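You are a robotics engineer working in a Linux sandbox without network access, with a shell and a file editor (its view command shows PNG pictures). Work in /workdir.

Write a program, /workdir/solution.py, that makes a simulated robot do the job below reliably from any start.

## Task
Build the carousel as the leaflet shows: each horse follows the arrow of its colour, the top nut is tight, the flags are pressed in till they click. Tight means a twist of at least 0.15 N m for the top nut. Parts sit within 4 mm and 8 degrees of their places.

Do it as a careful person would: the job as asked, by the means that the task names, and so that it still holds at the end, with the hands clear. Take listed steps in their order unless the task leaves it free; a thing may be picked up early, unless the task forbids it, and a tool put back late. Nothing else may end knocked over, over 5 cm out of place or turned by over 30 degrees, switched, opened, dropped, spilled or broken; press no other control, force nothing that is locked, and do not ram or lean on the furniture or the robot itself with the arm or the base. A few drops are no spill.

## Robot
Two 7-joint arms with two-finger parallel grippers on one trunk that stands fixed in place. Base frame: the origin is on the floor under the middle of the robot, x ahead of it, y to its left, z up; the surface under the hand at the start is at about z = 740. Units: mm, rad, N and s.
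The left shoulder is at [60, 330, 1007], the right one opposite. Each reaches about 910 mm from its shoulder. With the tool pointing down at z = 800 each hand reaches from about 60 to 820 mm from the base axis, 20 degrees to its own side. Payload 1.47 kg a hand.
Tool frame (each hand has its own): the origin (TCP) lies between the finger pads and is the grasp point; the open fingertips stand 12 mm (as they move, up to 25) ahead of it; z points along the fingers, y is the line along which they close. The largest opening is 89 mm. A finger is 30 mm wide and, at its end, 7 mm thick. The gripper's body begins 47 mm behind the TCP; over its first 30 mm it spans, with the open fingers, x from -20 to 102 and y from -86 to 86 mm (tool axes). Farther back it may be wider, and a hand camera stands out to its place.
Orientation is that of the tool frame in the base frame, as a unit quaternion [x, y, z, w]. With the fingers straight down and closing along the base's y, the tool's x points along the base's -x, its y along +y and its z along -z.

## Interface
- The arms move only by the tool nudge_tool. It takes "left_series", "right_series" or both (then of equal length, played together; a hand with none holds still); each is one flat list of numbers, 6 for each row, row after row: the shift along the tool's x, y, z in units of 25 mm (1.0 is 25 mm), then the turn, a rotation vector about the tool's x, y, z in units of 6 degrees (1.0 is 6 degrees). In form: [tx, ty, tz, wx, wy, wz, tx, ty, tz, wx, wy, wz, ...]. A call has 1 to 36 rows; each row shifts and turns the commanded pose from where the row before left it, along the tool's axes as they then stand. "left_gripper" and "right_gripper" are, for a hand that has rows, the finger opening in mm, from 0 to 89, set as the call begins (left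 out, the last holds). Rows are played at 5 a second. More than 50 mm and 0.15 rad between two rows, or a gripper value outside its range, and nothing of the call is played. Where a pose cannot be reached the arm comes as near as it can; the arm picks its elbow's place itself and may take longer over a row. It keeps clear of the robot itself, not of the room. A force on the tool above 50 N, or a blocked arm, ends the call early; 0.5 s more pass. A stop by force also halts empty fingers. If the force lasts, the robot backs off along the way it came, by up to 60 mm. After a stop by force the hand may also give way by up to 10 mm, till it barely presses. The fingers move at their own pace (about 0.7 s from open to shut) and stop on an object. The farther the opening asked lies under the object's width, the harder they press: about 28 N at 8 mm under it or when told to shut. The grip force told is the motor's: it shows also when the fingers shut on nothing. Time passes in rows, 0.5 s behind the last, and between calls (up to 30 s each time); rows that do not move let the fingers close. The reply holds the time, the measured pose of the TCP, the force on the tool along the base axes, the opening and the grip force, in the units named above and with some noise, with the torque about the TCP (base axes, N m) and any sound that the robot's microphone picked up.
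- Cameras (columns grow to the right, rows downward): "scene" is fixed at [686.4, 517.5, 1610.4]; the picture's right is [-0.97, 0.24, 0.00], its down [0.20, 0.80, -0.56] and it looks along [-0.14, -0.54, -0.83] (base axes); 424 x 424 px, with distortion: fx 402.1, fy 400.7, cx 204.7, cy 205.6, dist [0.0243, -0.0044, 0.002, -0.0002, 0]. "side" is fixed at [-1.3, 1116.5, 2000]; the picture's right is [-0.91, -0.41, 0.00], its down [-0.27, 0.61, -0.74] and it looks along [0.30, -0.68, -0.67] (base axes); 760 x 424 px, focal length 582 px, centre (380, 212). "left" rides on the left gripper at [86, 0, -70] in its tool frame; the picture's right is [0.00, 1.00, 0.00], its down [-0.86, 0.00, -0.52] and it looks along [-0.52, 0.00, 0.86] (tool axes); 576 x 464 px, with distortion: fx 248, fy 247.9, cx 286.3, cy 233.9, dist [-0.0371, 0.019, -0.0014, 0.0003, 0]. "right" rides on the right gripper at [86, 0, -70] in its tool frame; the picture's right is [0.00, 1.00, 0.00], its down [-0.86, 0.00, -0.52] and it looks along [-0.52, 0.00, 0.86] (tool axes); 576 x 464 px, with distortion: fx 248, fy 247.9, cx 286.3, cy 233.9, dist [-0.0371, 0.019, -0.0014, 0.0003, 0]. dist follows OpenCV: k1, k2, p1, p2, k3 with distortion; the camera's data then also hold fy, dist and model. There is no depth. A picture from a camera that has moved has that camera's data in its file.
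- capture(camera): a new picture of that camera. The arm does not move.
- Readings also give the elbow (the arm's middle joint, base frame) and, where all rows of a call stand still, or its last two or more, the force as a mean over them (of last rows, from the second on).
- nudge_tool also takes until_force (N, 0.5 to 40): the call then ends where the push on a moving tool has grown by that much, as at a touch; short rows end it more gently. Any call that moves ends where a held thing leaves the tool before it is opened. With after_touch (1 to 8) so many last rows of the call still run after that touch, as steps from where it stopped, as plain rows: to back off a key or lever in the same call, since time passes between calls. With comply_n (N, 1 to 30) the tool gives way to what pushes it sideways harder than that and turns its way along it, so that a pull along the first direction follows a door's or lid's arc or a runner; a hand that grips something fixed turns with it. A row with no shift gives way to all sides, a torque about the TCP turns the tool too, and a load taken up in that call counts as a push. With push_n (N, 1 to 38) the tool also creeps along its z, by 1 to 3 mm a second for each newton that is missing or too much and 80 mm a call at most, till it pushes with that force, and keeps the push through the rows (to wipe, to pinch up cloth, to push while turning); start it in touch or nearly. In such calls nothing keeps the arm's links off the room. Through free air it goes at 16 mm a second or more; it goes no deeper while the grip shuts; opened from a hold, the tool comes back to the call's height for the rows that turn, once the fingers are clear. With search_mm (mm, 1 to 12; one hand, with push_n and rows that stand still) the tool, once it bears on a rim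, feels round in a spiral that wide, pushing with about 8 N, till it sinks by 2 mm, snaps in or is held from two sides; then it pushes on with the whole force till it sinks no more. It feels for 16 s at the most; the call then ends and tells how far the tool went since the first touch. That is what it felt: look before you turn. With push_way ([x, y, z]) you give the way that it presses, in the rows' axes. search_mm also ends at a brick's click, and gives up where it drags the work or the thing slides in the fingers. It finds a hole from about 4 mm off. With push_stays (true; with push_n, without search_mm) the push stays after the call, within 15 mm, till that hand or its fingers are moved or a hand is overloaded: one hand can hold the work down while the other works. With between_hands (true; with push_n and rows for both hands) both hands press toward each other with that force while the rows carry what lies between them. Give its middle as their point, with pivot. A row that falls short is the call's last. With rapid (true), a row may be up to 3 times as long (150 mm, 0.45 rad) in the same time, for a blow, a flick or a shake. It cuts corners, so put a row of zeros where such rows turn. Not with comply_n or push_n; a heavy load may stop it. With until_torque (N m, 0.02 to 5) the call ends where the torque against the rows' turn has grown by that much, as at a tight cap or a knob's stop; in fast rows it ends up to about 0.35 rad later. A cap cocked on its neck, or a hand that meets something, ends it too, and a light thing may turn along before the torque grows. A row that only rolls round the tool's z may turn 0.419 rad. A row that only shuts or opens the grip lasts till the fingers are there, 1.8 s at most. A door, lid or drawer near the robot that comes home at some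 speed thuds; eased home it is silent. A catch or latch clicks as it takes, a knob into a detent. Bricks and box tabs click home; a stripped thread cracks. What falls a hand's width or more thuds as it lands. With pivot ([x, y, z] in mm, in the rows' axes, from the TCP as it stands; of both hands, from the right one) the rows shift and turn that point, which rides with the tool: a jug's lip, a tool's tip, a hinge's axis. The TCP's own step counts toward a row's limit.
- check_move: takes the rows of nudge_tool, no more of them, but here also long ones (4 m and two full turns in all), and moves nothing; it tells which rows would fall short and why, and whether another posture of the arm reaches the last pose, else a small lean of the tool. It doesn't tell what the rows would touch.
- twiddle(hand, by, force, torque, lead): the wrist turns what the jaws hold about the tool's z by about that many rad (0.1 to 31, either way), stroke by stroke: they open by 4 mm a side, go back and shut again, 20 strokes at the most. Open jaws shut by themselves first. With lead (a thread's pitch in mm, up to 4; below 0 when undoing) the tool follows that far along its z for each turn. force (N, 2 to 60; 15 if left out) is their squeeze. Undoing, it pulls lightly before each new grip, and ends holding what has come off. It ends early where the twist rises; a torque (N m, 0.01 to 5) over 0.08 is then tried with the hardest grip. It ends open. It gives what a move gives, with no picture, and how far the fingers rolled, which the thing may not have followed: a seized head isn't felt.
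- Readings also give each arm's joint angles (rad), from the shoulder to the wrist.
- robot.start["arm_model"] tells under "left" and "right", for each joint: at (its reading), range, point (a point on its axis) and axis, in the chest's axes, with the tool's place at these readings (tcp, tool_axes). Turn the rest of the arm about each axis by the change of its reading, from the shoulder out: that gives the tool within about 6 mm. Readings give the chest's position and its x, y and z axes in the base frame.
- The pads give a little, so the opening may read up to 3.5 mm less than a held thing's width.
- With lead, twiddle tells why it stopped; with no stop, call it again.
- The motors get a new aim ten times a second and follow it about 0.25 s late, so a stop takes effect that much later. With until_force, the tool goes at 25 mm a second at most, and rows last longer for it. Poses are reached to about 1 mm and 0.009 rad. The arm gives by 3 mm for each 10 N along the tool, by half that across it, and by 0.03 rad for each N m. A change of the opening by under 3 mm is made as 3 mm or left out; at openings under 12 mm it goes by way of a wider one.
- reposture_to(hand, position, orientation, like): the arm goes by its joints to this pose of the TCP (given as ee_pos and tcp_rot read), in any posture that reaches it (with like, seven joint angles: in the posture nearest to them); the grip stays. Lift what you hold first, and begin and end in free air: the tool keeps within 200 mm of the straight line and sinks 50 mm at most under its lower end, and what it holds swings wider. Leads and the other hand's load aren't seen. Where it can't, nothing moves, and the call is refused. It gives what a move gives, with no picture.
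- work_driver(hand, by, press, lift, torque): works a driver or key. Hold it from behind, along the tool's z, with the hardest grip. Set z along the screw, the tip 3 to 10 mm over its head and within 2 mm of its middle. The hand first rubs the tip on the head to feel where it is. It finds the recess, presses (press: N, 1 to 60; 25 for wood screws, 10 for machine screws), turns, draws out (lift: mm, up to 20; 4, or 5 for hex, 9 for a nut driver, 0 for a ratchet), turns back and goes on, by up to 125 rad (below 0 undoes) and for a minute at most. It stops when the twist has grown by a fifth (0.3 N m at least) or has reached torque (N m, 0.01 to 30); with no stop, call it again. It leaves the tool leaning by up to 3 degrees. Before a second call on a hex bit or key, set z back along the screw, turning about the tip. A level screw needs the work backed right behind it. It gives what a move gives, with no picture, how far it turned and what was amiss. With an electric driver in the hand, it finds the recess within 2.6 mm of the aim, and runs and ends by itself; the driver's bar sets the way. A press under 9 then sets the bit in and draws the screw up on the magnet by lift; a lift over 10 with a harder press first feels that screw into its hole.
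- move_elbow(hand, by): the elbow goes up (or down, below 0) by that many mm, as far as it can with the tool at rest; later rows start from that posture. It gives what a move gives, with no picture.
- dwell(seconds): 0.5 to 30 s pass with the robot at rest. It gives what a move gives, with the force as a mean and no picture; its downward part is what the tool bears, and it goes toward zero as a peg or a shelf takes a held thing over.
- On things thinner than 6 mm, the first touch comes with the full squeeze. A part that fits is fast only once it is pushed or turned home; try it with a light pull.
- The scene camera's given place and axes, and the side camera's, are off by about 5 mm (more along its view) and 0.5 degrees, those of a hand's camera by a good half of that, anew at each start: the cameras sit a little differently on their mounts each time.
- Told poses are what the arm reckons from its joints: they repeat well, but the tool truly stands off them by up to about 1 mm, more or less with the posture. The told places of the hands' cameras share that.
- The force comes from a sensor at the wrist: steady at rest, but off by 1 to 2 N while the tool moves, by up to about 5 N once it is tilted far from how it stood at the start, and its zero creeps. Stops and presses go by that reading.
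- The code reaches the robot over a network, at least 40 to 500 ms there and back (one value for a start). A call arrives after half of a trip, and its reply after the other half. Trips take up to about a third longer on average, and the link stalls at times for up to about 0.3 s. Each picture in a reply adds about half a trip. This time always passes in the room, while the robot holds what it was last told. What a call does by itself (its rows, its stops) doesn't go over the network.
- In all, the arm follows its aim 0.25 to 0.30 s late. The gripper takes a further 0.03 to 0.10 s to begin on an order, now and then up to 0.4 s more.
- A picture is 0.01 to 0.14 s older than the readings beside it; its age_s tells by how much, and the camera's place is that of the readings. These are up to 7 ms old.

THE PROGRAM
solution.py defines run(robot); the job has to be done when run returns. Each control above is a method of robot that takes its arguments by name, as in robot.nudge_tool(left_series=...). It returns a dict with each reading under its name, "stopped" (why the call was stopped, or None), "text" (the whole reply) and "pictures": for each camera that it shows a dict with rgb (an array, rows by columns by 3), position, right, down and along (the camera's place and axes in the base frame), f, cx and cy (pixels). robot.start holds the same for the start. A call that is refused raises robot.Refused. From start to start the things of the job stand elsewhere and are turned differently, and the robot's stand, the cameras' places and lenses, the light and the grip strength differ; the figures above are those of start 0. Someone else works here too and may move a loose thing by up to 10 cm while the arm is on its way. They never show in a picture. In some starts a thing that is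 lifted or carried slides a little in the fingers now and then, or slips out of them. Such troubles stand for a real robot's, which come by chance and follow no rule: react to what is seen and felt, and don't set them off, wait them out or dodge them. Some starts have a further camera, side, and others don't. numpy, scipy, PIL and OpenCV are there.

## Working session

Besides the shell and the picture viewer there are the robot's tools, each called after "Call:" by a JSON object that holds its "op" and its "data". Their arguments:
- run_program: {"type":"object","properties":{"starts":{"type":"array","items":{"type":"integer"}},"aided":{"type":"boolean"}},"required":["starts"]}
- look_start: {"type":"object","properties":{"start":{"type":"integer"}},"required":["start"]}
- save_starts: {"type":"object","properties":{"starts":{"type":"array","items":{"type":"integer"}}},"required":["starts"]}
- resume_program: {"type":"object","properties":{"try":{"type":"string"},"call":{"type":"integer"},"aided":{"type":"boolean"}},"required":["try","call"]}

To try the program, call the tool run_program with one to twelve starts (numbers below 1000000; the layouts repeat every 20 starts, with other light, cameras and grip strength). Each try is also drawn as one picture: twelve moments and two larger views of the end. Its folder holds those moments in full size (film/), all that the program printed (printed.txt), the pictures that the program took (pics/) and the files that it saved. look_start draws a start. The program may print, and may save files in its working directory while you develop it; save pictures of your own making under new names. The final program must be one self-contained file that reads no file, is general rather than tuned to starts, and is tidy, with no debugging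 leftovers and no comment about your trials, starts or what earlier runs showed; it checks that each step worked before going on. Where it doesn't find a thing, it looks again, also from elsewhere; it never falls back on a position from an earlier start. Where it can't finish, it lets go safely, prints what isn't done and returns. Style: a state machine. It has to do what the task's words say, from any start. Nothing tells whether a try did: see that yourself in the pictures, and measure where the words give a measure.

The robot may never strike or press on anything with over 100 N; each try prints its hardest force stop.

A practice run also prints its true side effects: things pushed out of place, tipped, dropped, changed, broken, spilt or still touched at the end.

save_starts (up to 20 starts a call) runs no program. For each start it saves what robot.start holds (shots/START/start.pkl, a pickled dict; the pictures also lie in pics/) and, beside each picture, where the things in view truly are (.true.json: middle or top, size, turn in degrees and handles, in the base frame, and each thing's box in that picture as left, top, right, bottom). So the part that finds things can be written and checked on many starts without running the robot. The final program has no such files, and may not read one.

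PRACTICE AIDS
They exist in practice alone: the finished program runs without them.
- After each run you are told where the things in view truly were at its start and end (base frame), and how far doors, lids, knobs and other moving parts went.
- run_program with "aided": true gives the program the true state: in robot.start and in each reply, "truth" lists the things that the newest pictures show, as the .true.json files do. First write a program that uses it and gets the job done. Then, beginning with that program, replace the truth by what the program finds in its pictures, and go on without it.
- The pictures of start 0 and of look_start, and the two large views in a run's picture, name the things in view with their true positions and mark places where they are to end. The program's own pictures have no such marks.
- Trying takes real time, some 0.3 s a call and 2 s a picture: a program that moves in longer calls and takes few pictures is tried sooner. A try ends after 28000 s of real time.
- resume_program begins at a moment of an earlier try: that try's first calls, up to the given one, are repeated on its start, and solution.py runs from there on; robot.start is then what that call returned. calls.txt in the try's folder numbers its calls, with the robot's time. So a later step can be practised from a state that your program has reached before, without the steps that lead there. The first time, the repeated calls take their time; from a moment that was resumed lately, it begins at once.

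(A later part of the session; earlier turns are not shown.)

```bash
cd /workdir; ls; ls src dev runs; wc -l src/*.py; cat src/a_vision.py
```

```text
dev
pics
runs
shots
show.py
solution.py
src
start0
v
dev:
a_vision2_v3.py
a_vision2_v4.py
a_vision_v2.py
a_vision_v3.py
a_vision_v4.py
b_arm_v1.py
b_arm_v2.py
b_arm_v3.py
b_arm_v4.py
c_job_v1.py
c_job_v2.py
c_job_v3.py
c_job_v4.py
cal1.py
cal12.pkl
cal_r0.npy
col1.py
crop.py
d1.py
d2.py
d3.py
e1.py
e10.py
e11.py
e2.py
e3.py
e4.py
e5.py
e6.py
e7.py
e8.py
e9.py
ed.py
f1.py
f2.py
f3.py
geo.py
h1.py
hf.py
hh.py
ik_t.py
inject.py
ld.py
lg.py
lib0.py
lib1.py
m1.py
m2.py
m3.py
mk.py
ov.py
p0.py
p1.py
p2.py
p3.py
p4.py
poses.pkl
rect.py
rl.py
rs.sh
sl.py
sm.py
st12.py
t1.py
t2.py
t3.py
t4.py
t5.py
t6.py
t7.py
t8.py
tail.py
tile.py
vt.py
x1.py
x2.py
x3.py
x4.py
x5.py
x6.py
x7.py
x8.py
x9.py

runs:
002_start0
003_start0
004_start0
005_start12
006_start12
007_start12
008_start12
009_start12
010_start12
011_start12
012_start12
013_start0
013_start1
014_start0
014_start1
015_start0
015_start1
015_start2
015_start3
015_start4
015_start5
016_start3
017_start3
018_start0
018_start10
018_start11
018_start4
018_start6
018_start7
018_start8
018_start9
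019_start8
020_start0
020_start1
020_start2
020_start3
020_start4
020_start5
021_start0
021_start1
022_start0
023_start0
024_start2
024_start3
025_start3
026_start4
026_start5
027_start6
027_start7

src:
a_vision.py
a_vision2.py
b_arm.py
c_job.py
  601 src/a_vision.py
  142 src/a_vision2.py
  355 src/b_arm.py
  741 src/c_job.py
 1839 total
"""Builds the toy carousel: column, six horses, canopy disc, roof, top nut, six flags.

Lengths are in mm, angles in degrees, forces in N. A pose is a 4 x 4 matrix in the base frame.
"""
from collections import Counter, namedtuple
from contextlib import suppress
from enum import Enum
from functools import cached_property, lru_cache
from itertools import islice, product

import cv2
import numpy as np
from scipy.optimize import least_squares
from scipy.spatial.transform import Rotation

TABLE = 740.0
UP = np.array([0.0, 0.0, 1.0])


# ---------------------------------------------------------------- geometry

def frame(origin=(0, 0, 0), yaw=0.0):
    pose = np.eye(4)
    pose[:3, :3] = Rotation.from_euler("z", yaw, degrees=True).as_matrix()
    pose[:3, 3] = origin
    return pose


def turned(vector):
    """A pure turn, given as a rotation vector in degrees."""
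    pose = np.eye(4)
    pose[:3, :3] = Rotation.from_rotvec(np.radians(vector)).as_matrix()
    return pose


def shifted(pose, shift, turn=(0, 0, 0)):
    """The pose shifted, and turned about its own origin, along the base axes."""
    moved = turned(turn) @ pose
    moved[:3, 3] = pose[:3, 3] + shift
    return moved


def apply(pose, points):
    return np.asarray(points, float) @ pose[:3, :3].T + pose[:3, 3]


def yaw_of(pose):
    return bearing(pose[:3, 0])


def lean_of(pose):
    return float(np.degrees(np.arccos(np.clip(abs(pose[2, 2]), 0, 1))))


def wrap(angle, period=360.0):
    return (angle + period / 2) % period - period / 2


def bearing(vector):
    return float(np.degrees(np.arctan2(vector[1], vector[0])))


def apart(a, b):
    """The level distance between two poses or points."""
    a, b = (np.asarray(c)[:2, 3] if np.ndim(c) == 2 else np.asarray(c)[:2] for c in (a, b))
    return float(np.linalg.norm(a - b))


def polar(radius, angle, z=0.0):
    radius, angle, z = np.broadcast_arrays(radius, np.radians(angle), z)
    return np.stack([radius * np.cos(angle), radius * np.sin(angle), z], -1).astype(float)


def line(a, b, count):
    return np.linspace(np.asarray(a, float), np.asarray(b, float), count)


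def ramp(value, low, high):
    return np.clip((value - low) / (high - low), 0, 1)


# ---------------------------------------------------------------- pictures

WOOD = np.array([0.24, -0.39])
PAINTS = ("pink", "white", "teal")


def chroma(rgb):
    """log(red / green) and log(blue / green): the colour without its brightness."""
    logs = np.log(cv2.GaussianBlur(rgb, (0, 0), 0.7) + 4)
    return logs[..., [0, 2]] - logs[..., [1]]


def camera_axes(picture):
    return np.stack([picture[name] for name in ("right", "down", "along")], 1)


class View:
    """A picture with its camera, corrected by the camera's true seat on its mount."""

    def __init__(self, picture, mount, cast):
        self.rgb = picture["rgb"].astype(np.float32)
        self.linear = (self.rgb / 255) ** 2.2
        self.focal = np.array([picture["f"], picture.get("fy", picture["f"])])
        self.middle = np.array([picture["cx"], picture["cy"]])
        self.dist = np.array(picture.get("dist", np.zeros(5)), float)
        self.told = frame(picture["position"])
        self.told[:3, :3] = camera_axes(picture)
        self.remount(mount)
        self.maps = self._colour_maps(cast)

    def remount(self, mount, shift=(0, 0, 0)):
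        self.camera = frame(shift) @ self.told @ frame(mount[:3]) @ turned(mount[3:])
        self.eye = self.camera[:3, 3]

    def _colour_maps(self, cast):
        u, v = np.moveaxis(chroma(self.rgb) - cast.astype(np.float32), 2, 0)
        light = cv2.GaussianBlur(self.rgb.max(2), (0, 0), 0.7)
        light /= np.percentile(light, 90)
        lit = ramp(light, 0.12, 0.22)
        rough = cv2.medianBlur(self.rgb.astype(np.uint8), 21).astype(np.float32)
        contrast = np.linalg.norm(self.rgb - rough, axis=2) / (np.linalg.norm(rough, axis=2) + 20)
        maps = {
            "teal": ramp(u, -0.30, -0.52) * ramp(light, 0.06, 0.12),
            "mat": ramp(u, 0.0, -0.12) * ramp(u, -0.50, -0.36) * lit,
            "white": ramp(v, -0.38, -0.24) * ramp(u, -0.14, -0.04) * ramp(u, 0.36, 0.24)
            * ramp(light, 0.28, 0.42),
            "pink": ramp(v, -0.22, -0.08) * ramp(u, 0.25, 0.38) * ramp(u, 0.88, 0.72) * lit,
            "red": ramp(u, 0.45, 0.75) * ramp(v, 0.02, -0.08) * ramp(v, -0.7, -0.5) * lit,
            "wood": ramp(v, -0.26, -0.34) * ramp(v, -0.78, -0.62) * ramp(u, 0.0, 0.1)
            * ramp(u, 0.55, 0.42) * lit,
            "gold": ramp(v + 0.6 * (u - 0.25), -0.56, -0.74) * ramp(u, -0.05, 0.1) * lit,
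            "warmth": ramp(v + 0.6 * (u - 0.25), -0.2, -1.0) * ramp(u, -0.45, -0.2) * lit,
            "yellow": ramp(v, -0.7, -1.05) * lit,
            "dark": ramp(light, 0.36, 0.2) * ramp(np.hypot(u, v), 0.5, 0.35),
            "hole": ramp(light, 0.5, 0.3),
            "spot": ramp(contrast, 0.05, 0.25) * ramp(rough[..., 1] / (rough[..., 0] + 4), 1.2, 1.5),
        }
        maps["stripe"] = np.maximum(maps["red"], maps["white"])
        maps["paint"] = np.max([maps[colour] for colour in PAINTS], axis=0)
        return {name: image.astype(np.float32) for name, image in maps.items()}

    def project(self, points):
        local = (np.asarray(points, float) - self.eye) @ self.camera[:3, :3]
        depth = np.maximum(local[..., 2], 1e-3)
        x, y = np.clip(local[..., 0] / depth, -3, 3), np.clip(local[..., 1] / depth, -3, 3)
        k1, k2, p1, p2, k3 = self.dist
        r2 = x * x + y * y
        gain = 1 + r2 * (k1 + r2 * (k2 + r2 * k3))
        bent = np.stack([x * gain + 2 * p1 * x * y + p2 * (r2 + 2 * x * x),
                         y * gain + 2 * p2 * x * y + p1 * (r2 + 2 * y * y)], -1)
        return bent * self.focal + self.middle

    @staticmethod
    def sample(image, pixels):
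        listed = pixels.reshape(-1, 2).astype(np.float32)
        padded = np.pad(listed, ((0, 1024 - len(listed) % 1024), (0, 0))).reshape(-1, 1024, 2)
        values = cv2.remap(image, padded, None, cv2.INTER_LINEAR)
        values = values.reshape(-1, *image.shape[2:])[:len(listed)]
        return values.reshape(*pixels.shape[:-1], *image.shape[2:])

    def faces(self, points):
        """Which points lie in the part of the picture that the fingers leave free."""
        pixels = self.project(points)
        return np.all((pixels > 12) & (pixels < self.middle * [2, 1] + [-12, 28]), axis=-1)

    def shows(self, colour, points):
        """How much each point is seen in that colour, from 0 to 1."""
        return self.sample(self.maps[colour], self.project(points))

    def cast_at(self, points):
        """How far the colour of the wood at these points lies from its neutral value."""
        return np.median(self.sample(chroma(self.rgb), self.project(points)), axis=0) - WOOD

    def edges(self, curve, colour, reach):
        """Finds, next to each point of a curve, a step that has that colour on its left only.

        Gives the points that have one, the step's pixel, its normal and its strength."""
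        pixels = self.project(curve)
        along = np.gradient(pixels, axis=0)
        along /= np.linalg.norm(along, axis=1, keepdims=True) + 1e-9
        left = along[:, ::-1] * [1, -1]
        offsets = np.arange(-reach - 2, reach + 2.01, 0.5)
        across = pixels[:, None] + offsets[:, None] * left[:, None]
        profile, tint, dark = (sum(self.sample(image, across + s * along[:, None]) for s in (-0.8, 0, 0.8)) / 3
                               for image in (self.linear, self.maps[colour], self.maps["dark"]))
        step = profile[:, 4:] - profile[:, :-4] + profile[:, 3:-1] - profile[:, 1:-3]
        slope = np.linalg.norm(step, axis=2) / 2
        before, top, after = slope[:, 1:-3], slope[:, 2:-2], slope[:, 3:-1]
        strength = top / (np.linalg.norm(profile[:, 4:-4], axis=2) + 0.02)
        good = (top >= before) & (top >= after) & (strength > 0.06) & (tint[:, 8:] - tint[:, :-8] > 0.2)
        if colour != "hole":
            good &= np.maximum(dark[:, 8:], dark[:, :-8]) < 0.5
        offsets = offsets[4:-4] + 0.25 * (after - before) / np.maximum(2 * top - before - after, 1e-6)
        best = np.arange(len(pixels)), np.argmax(good * top * np.exp(-0.5 * (offsets / reach) ** 2), axis=1)
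        found = pixels + offsets[best][:, None] * left
        good = good[best] & np.all((found > 4) & (found < np.array(self.rgb.shape[1::-1]) - 5), axis=1)
        return curve[good], found[good], left[good], np.minimum(strength[best][good] / 0.3, 1)


# ---------------------------------------------------------------- the kit

def lathe(profile, count, rings=4):
    """Points and outward normals of a turned surface; the profile runs from below upward."""
    points, normals = [], []
    angles = (np.arange(count) + 0.5) * 360 / count
    for (r0, z0), (r1, z1) in zip(profile, profile[1:]):
        for share in (np.arange(rings) + 0.5) / rings:
            points.append(polar(r0 + (r1 - r0) * share, angles, z0 + (z1 - z0) * share))
            normals.append(polar(z1 - z0, angles, r0 - r1) / np.hypot(z1 - z0, r0 - r1))
    return np.concatenate(points), np.concatenate(normals)


def flat(points):
    points = np.asarray(points, float).reshape(-1, 3)
    return points, np.tile(UP, (len(points), 1))


def filled(corners, pitch):
    """Grid points inside a polygon."""
    corners = np.array(corners, np.float32)
    axes = [np.arange(low + pitch / 2, high, pitch) for low, high in zip(corners.min(0), corners.max(0))]
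    return np.array([(a, b) for a in axes[0] for b in axes[1]
                     if cv2.pointPolygonTest(corners, (float(a), float(b)), False) > 0])


def plate(corners, half_width):
    """Points throughout an upright plate with that outline in x and z."""
    layers = np.linspace(0.3 - half_width, half_width - 0.3, int(1.5 * half_width) + 1)
    return np.array([(x, y, z) for x, z in filled(corners, 1.0) for y in layers])


def spun(profile, pitch=2.0):
    """Points throughout a turned body; the profile runs from below upward."""
    rings = filled([(0, profile[0][1])] + profile + [(0, profile[-1][1])], pitch)
    return np.concatenate([arc(radius, z, 0, 180, pitch) for radius, z in rings])


def block(xs, ys, zs, pitch=4.0):
    """Points throughout a box."""
    axes = [np.linspace(low, high, int(abs(high - low) / pitch) + 2) for low, high in (xs, ys, zs)]
    return np.stack(np.meshgrid(*axes), -1).reshape(-1, 3)


def striped(points, normals, red_at):
    red = np.cos(6 * (np.arctan2(points[:, 1], points[:, 0]) - np.radians(red_at))) > 0
    return [("red", points[red], normals[red]), ("white", points[~red], normals[~red])]


def arc(radius, z, middle, half, pitch=1.5):
    count = max(4, int(np.radians(2 * half) * radius / pitch))
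    return polar(radius, middle + np.linspace(-half, half, count), z)


def drum(eye, radius, low, high, colour, pitch=1.5):
    """The near lower rim and the two sides of an upright cylinder, as seen from the eye."""
    toward = bearing(eye)
    half = np.degrees(np.arccos(min(radius / max(np.hypot(*eye[:2]), 1e-6), 0.95)))
    count = max(3, int((high - low) / pitch / 2))
    sides = [(colour, polar(radius, toward + s * half, np.linspace(low + 1.5, high - 1.5, count)[::s]))
             for s in (-1, 1)]
    return [(colour, arc(radius, low, toward, half, pitch))] + sides


class Part:
    """A part's shape about its axis, with the origin at its lower end.

    cloud: (colour, points, normals) of its surface; core: the same, whichever way it is turned;
    solid: (colour, points) throughout it; stand: points on the rack or dowel that it comes on;
    pinches: (height, width) where it may be taken when it has fallen; foot: the radius that it stands on;
    outline(eye): (colour, curve) of the edges that an eye there sees, the colour on the curve's left."""
    period = 360.0
    rest = lead = 0.0
    least = 0.6
    slender = False
    stand = np.zeros((0, 3))

    @cached_property
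    def points(self):
        return np.concatenate([points for _, points in self.solid])

    def outline(self, eye):
        raise NotImplementedError


class Base(Part):
    """The origin is the middle of the platform; x points at one of the six sockets."""
    name, period, least = "base", 60.0, 0.35
    HEIGHT, RADIUS, RING, ROD, SOCKET = 19.0, 75.0, 53.0, 151.0, 15.0
    height = 0.0

    def __init__(self):
        rim = [("red", *lathe([(75, -15), (75, 0), (72, 0)], 36, 1))]
        inside = np.concatenate([polar(53, np.arange(30, 360, 60)), arc(39, 0, 0, 170, 20), arc(67, 0, 0, 170, 20)])
        paint = [(x, y, 0) for x in (-7.5, -5, 5, 7.5) for y in (-9, -5, 0, 5, 9)]
        self.core = rim + [("wood", *flat(arc(67, 0, 0, 170, 25))), ("paint", *flat(arc(53, 0, 0, 175, 13)))]
        self.cloud = rim + [("wood", *flat(inside)),
                            ("paint", *flat([apply(self.socket(60 * k), paint) for k in range(6)]))]
        self.solid = [("wood", np.concatenate([spun([(76, -1.5), (76, 0.5)]), spun([(4, 0), (4, self.ROD)])]))]

    def socket(self, angle):
        return frame(polar(self.RING, angle), angle)

    def outline(self, eye):
        curves = [("wood", arc(71.8, 0, 0, 179, 4))]
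        for angle in range(0, 360, 60):
            socket = self.socket(angle)
            curves += [("hole", apply(socket @ frame(yaw=side), line((3.2, -1.2, 0), (3.2, 1.2, 0), 3)))
                       for side in (0, 90, 180, 270)]
            curves += [("paint", apply(socket, line((9 * s, -6 * s, 0), (9 * s, 6 * s, 0), 5))) for s in (-1, 1)]
        return curves

    def arrow(self, views, pose, angle):
        """The colour of the arrow at a socket, and 1 if it points anticlockwise, else -1."""
        def seen(colour, points):
            points = apply(pose @ self.socket(angle), points)
            return np.median([view.shows(colour, points).mean() for view in views])

        colour = max(PAINTS, key=lambda paint: seen(paint, arc(7, 0, 0, 160, 3)))
        return colour, max((1, -1), key=lambda way: seen(colour, line((0, 14 * way, 0), (0, 16 * way, 0), 3)))


class Column(Part):
    name, period = "column", 60.0
    height, width, radius, hold = 88.0, 34.0, 17.0, 100.0
    pinches, foot, grain, stand = ((74, 34), (44, 34)), 17.0, 4.5, spun([(4, 0), (4, 14)])

    def __init__(self):
        surface = lathe([(17, 0), (17, 88), (6, 88)], 48, 6)
        self.cloud = striped(*surface, 15)
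        self.core = [(colour, *lathe([(17, 0), (17, 88), (6, 88)], 11, 2)) for colour in ("red", "white")]
        self.solid = [("stripe", spun([(17, 0), (17, 88)]))]

    def outline(self, eye):
        toward = bearing(eye)
        seams = [("red" if angle % 60 else "white", polar(17, angle, np.linspace(5, 83, 12)))
                 for angle in range(0, 360, 30) if abs(wrap(angle - toward)) < 50]
        return drum(eye, 17, 0, 88, "stripe") + seams + [("stripe", arc(17, 88, toward + 180, 90))]


class Disc(Part):
    name, period, rest = "canopy disc", 60.0, 12.0
    height, width, radius, hold = 23.0, 26.0, 76.0, 34.5
    pinches, foot, grain, stand = ((18, 26),), 13.0, 9.0, block((-20, 20), (-20, 20), (0, 0), 2)
    THICK, RING = 8.0, 64.0

    def __init__(self):
        rim = [("teal", *flat(arc(72, 8, 0, 178, 6)))]
        self.core = [("teal", *flat(arc(r, 8, 0, 165, 30))) for r in (57, 69)]
        self.cloud = rim + [("spot", *flat(polar(self.RING, np.arange(0, 360, 60), 8)))]
        plank = spun([(75, 0), (75, 8)])
        self.solid = [("teal", plank[np.hypot(*plank.T[:2]) > 40]), ("wood", spun([(13, 8), (13, 23)]))]

    def outline(self, eye):
        toward = bearing(eye)
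        curves = [arc(13, 8, toward, 70)[::-1], arc(13, 23, toward + 180, 70)[::-1]]
        curves += [polar(self.RING, angle, 8) + arc(2.65, 0, 0, 168, 1)[::-1] for angle in range(0, 360, 60)]
        for angle in range(0, 360, 10):
            near = eye @ polar(1, angle) > self.radius
            curves.append(polar(69.2, angle, 0 if near else 8) + arc(6.8, 0, angle, 40, 2))
        return [("teal", curve) for curve in curves]


class Roof(Part):
    name, period = "roof", 60.0
    height, width, radius, hold = 42.0, 28.0, 50.0, 54.5
    pinches, foot, grain = ((37, 28),), 14.0, 6.0

    def __init__(self):
        hub = [("gold", *lathe([(14, 28), (14, 42), (6, 42)], 12, 2))]
        self.cloud = striped(*lathe([(50, 1), (14, 28)], 48, 5), 45) + hub
        self.core = [(colour, *lathe([(50, 1), (20, 24)], 11, 2)) for colour in ("red", "white")] + hub
        cone = spun([(50, 0), (14, 28)])
        self.solid = [("stripe", cone[np.hypot(*cone.T[:2]) > 28]), ("gold", spun([(14, 28), (14, 42)]))]

    def outline(self, eye):
        toward = bearing(eye)
        seams = [("white" if angle % 60 else "red", line(polar(46, angle, 4), polar(18, angle, 25), 8))
                 for angle in range(0, 360, 30) if abs(wrap(angle - toward)) < 100]
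        return seams + [("stripe", arc(50, 0.5, toward, 110, 2)), ("gold", arc(14, 28, toward, 70))]


class Nut(Part):
    name, period = "top nut", 0.0
    height, width, radius, hold = 34.0, 25.0, 12.5, 28.0
    pinches, foot, grain, stand = ((12, 25), (7, 25)), 12.5, 2.0, spun([(4, 0), (4, 10)])

    def __init__(self):
        profile = [(12.5, 0), (12.5, 15), (5, 20), (7.5, 26), (5, 32), (0, 34)]
        self.cloud = [("gold", *lathe(profile[:2], 24, 5)), ("gold", *lathe(profile[1:], 16, 2))]
        self.core = [("gold", *lathe(profile, 6, 1))]
        self.solid = [("gold", spun(profile))]

    def outline(self, eye):
        middle = np.array([0, 0, 26.3])
        ray = (eye - middle) / np.linalg.norm(eye - middle)
        across = polar(1, bearing(eye) + 90)
        x, y, _ = arc(7.5, 0, 90, 80, 1).T
        ball = middle + x[:, None] * across + y[:, None] * np.cross(ray, across)
        return drum(eye, 12.5, 0, 15, "gold", 1) + [("gold", ball)]


class Horse(Part):
    """x is the way that the horse looks."""
    least = 0.4
    height, width, radius, hold, slender = 102.0, 6.0, 24.0, 99.0, True
    pinches, foot, grain = ((11, 6), (88, 6), (80, 6), (96, 6)), 3.0, 2.8
    stand = block((-20, 20), (-11, 11), (18, 18), 2)
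    BODY = [(-22.5, 41), (-21, 51), (-6, 53), (-6, 45), (5.5, 45), (5.5, 53.5), (11, 68.5), (17, 64.5),
            (23, 58), (21, 55), (15, 57), (14.5, 46.5), (19.5, 41), (19, 33), (17, 33), (16, 39),
            (12, 37), (8.5, 28.5), (7, 30.5), (7, 40), (-6, 40), (-6.5, 34), (-10, 27.5), (-12, 30),
            (-13, 33.5), (-18, 29), (-19.5, 31.5), (-14, 40.5), (-15.5, 48.5), (-19, 48.5), (-20.5, 41)]

    def __init__(self, colour):
        self.colour, self.name = colour, colour + " horse"
        saddle = [(-5.5, 45), (5.5, 45), (5.5, 53.5), (-5.5, 53.5)]
        pole = [plate([(-3, low), (3, low), (3, high), (-3, high)], 3) for low, high in ((17, 41), (52, 102))]
        self.cloud = [(colour, *flat(plate(self.BODY, 4))),
                      ("gold", *flat(np.concatenate(pole + [plate(saddle, 4.5)])))]
        self.core = [("gold", *flat(line((0, 0, 54), (0, 0, 99), 8))), (colour, *flat(arc(12, 48, 0, 165, 6)))]
        gold = np.concatenate([self.cloud[1][1], plate([(-3, 0), (3, 0), (3, 17), (-3, 17)], 3)])
        self.solid = [(colour, self.cloud[0][1]), ("gold", gold)]

    def outline(self, eye):
        near = np.sign(eye[1])

        def edge(colour, y, start, end, count):
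            return colour, line((start[0], y * near, start[1]), (end[0], y * near, end[1]), count)[::int(-near)]

        rear, front = (-3 if eye[0] * way > 3 else 3 for way in (-1, 1))
        return [edge("gold", 3, (-1.5, 0), (1.5, 0), 7), edge("gold", 4.5, (-3, 45), (3, 45), 5),
                edge("gold", rear, (-3, 28), (-3, 3), 11), edge("gold", front, (3, 3), (3, 28), 11),
                edge(self.colour, -4, (-8, 52.7), (-19, 51.3), 6), edge(self.colour, -4, (22, 59), (17.5, 64), 4)]


class Flag(Part):
    """x is the way that the pennant points."""
    name, rest, lead, least = "flag", 3.0, 7.0, 0.35
    height, width, radius, hold, slender = 45.0, 4.0, 20.0, 46.0, True
    pinches, foot, grain = ((18, 12), (14, 12)), 2.5, 1.3
    stand = block((-14, 14), (-8, 8), (7, 7), 2)
    PEG, COLLAR = 8.0, 20.0
    PENNANT = [(2, 32), (20, 38.5), (2, 45)]

    def __init__(self):
        stem = [lathe([(5.8, 8), (5.8, 20), (2, 20)], 36, 10)[0], lathe([(1.8, 20), (1.8, 45)], 10, 25)[0]]
        self.cloud = [("yellow", *flat(np.concatenate(stem + [plate(self.PENNANT, 0.6)])))]
        self.core = [("yellow", *flat(line((0, 0, 10), (0, 0, 42), 9)))]
        self.points = spun([(2.5, 0), (2.5, 8), (6, 8), (6, 20), (2, 20), (2, 45)], 1.0)
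        painted = [self.points[self.points[:, 2] > self.PEG]] + 3 * [plate(self.PENNANT, 0.6)]
        self.solid = [("yellow", spun([(4, 10), (4, 18)], 1.0)), ("gold", np.concatenate(painted))]

    def outline(self, eye):
        curves = drum(eye, 6, 8, 20, "gold", 0.8) + drum(eye, 2.5, 0, 5, "gold", 0.8)[:1]
        if abs(eye[1]) > abs(eye[0]):
            low, tip, high = ((x, 0, z) for x, z in self.PENNANT[::int(-np.sign(eye[1]))])
            curves += [("gold", line(start, end, 14)[2:-2]) for start, end in ((low, tip), (tip, high))]
            curves += drum(eye, 2, 23, 45, "gold")[1:]
        return curves


BASE, COLUMN, DISC, ROOF, NUT, FLAG = Base(), Column(), Disc(), Roof(), Nut(), Flag()
HORSES = {colour: Horse(colour) for colour in PAINTS}


# ---------------------------------------------------------------- finding parts

def in_sight(view, cloud, pose, slender):
    """The colours and points of a cloud that the view can see, with the area that each stands for."""
    groups = [(colour, apply(pose, points), normals @ pose[:3, :3].T) for colour, points, normals in cloud]
    if slender:
        points = np.concatenate([group[1] for group in groups])
        ranges = np.linalg.norm(points - view.eye, axis=1)
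        order = np.argsort(ranges)
        cells = np.floor(view.project(points[order]) * ranges.mean() / view.focal / 1.5) @ [1, 10000]
        nearest = np.zeros(len(points), bool)
        nearest[order[np.unique(cells, return_index=True)[1]]] = True
        masks = np.split(nearest, np.cumsum([len(group[1]) for group in groups])[:-1])
        return [(colour, points[mask], np.ones(mask.sum())) for (colour, points, _), mask in zip(groups, masks)]
    seen = []
    for colour, points, normals in groups:
        rays = view.eye - points
        facing = np.sum(normals * rays, 1) / np.linalg.norm(rays, axis=1)
        seen.append((colour, points[facing > 0], facing[facing > 0]))
    return seen


def likeness(view, seen, shifts):
    """For each shift: how well the picture shows the points' colours (0 to 1), and the area explained."""
    sums = np.array([view.shows(colour, points + shifts[:, None]) @ areas for colour, points, areas in seen])
    totals = np.array([areas.sum() + 1e-6 for _, _, areas in seen])[:, None]
    return np.exp(np.mean(np.log(sums / totals + 0.05), axis=0)) / 1.05, np.sum(sums - 0.4 * totals, axis=0)


def score(view, part, pose):
    return float(likeness(view, in_sight(view, part.cloud, pose, part.slender), np.zeros((1, 3)))[0][0])


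def grid(reach, count):
    steps = np.linspace(-reach, reach, count)
    return np.array([(x, y, 0) for x in steps for y in steps])


def climb(views, part, pose, reach, swing):
    """The likeliest pose within that reach and swing of a pose, after its score in the first view."""
    swing = min(swing, part.period / 2)
    while True:
        shifts = grid(reach, 7)
        count = 2 * int(max(2, swing / min(15, 1 + part.period / 15))) + 1
        turns = np.linspace(-swing, swing, count if swing else 1)
        scores = np.zeros((len(turns), len(shifts)))
        for view in views:
            for row, turn in zip(scores, turns):
                seen = in_sight(view, part.cloud, shifted(pose, 0, turn * UP), part.slender)
                row += likeness(view, seen, shifts)[int(part.slender)]
        scores -= 1e-3 * np.linalg.norm(shifts, axis=1) / reach
        turn, shift = np.unravel_index(np.argmax(scores), scores.shape)
        pose = shifted(pose, shifts[shift], turns[turn] * UP)
        if reach < 1:
            return score(views[0], part, pose), pose
        reach, swing = reach * 0.45, min(swing * 0.5, 3 * swing / count)


def search(view, part, spots, least):
    """The poses among the spots at which an upright part scores at least that, best first."""
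    scores = []
    for chunk in np.array_split(spots, len(spots) // 150 + 1):
        middle = chunk.mean(0)
        scores.append(likeness(view, in_sight(view, part.core, frame(middle), False), chunk - middle)[0])
    scores, found = np.concatenate(scores), []
    for _ in range(12):
        if scores.max() < 0.25:
            break
        spot = spots[np.argmax(scores)]
        scores[np.linalg.norm(spots - spot, axis=1) < 22] = 0
        found.append(climb([view], part, frame(spot), 6, 180))
    kept = []
    for value, pose in sorted(found, key=lambda item: -item[0]):
        if value >= least and all(apart(pose, other) > 25 for _, other in kept):
            kept.append((value, pose))
    return kept


def matches(view, outline, pose, reach):
    """Pairs the points of an outline with the edges that the picture shows next to them."""
    inverse = np.linalg.inv(pose)
    curves = outline(apply(inverse, view.eye))
    found = [view.edges(apply(pose, curve), colour, reach) for colour, curve in curves]
    points, pixels, normals, weights = (np.concatenate(column) for column in zip(*found))
    return apply(inverse, points), pixels, normals, weights


def misfit(view, pose, points, pixels, normals, weights):
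    return np.sum((view.project(apply(pose, points)) - pixels) * normals, axis=1) * weights


def fit(view, outline, pose, doubt, prior=None, pivot=None):
    """Fits a pose to the picture's edges. doubt is how far it may lie from the prior: three shifts
    of the pivot and three turns about it. Gives the pose and the count of edges that agree."""
    prior = pose if prior is None else prior
    pivot = frame(prior[:3, 3] if pivot is None else pivot)
    local = np.linalg.inv(pivot) @ prior
    doubt = np.maximum(np.array(doubt, float), 1e-3)
    start = np.linalg.inv(pivot) @ pose @ np.linalg.inv(local)
    change = np.r_[start[:3, 3], Rotation.from_matrix(start[:3, :3]).as_rotvec(degrees=True)]

    def changed(values):
        return pivot @ frame(values[:3]) @ turned(values[3:]) @ local

    agreeing = 0
    for reach in (3.0, 2.0, 1.5):
        pairs = matches(view, outline, pose, reach)
        if len(pairs[0]) < 6:
            return pose, 0
        for _ in range(5):
            errors = misfit(view, pose, *pairs)
            slopes = np.stack([misfit(view, changed(trial), *pairs) - errors
                               for trial in change + 0.01 * np.eye(6)], 1) / 0.01
            trust = 4 / (1 + (errors / (0.25 * reach)) ** 2)
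            normal = slopes.T @ (trust[:, None] * slopes) + np.diag(doubt ** -2)
            change = change - np.linalg.solve(normal, slopes.T @ (trust * errors) + change / doubt ** 2)
            pose = changed(change)
        agreeing = int(np.sum(np.abs(misfit(view, pose, *pairs)) < 0.6 * pairs[3]))
    return pose, agreeing


def calibrate(views, poses):
    """From several views of the base: the camera's seat, the base's pose and the error in pixels."""
    pairs = [matches(view, BASE.outline, pose, 1.5) for view, pose in zip(views, poses)]

    def errors(values):
        for view in views:
            view.remount(values[:6])
        pose = frame(values[6:9], values[9])
        edges = [misfit(view, pose, *pair) for view, pair in zip(views, pairs)]
        return np.concatenate(edges + [values[:3] / 10, values[3:6]])

    guess = np.r_[np.zeros(6), np.mean([pose[:3, 3] for pose in poses], 0), yaw_of(poses[0])]
    guess = least_squares(errors, guess).x
    result = least_squares(errors, guess, loss="cauchy", f_scale=0.3)
    return result.x[:6], frame(result.x[6:9], result.x[9]), float(np.median(np.abs(errors(result.x))))
```

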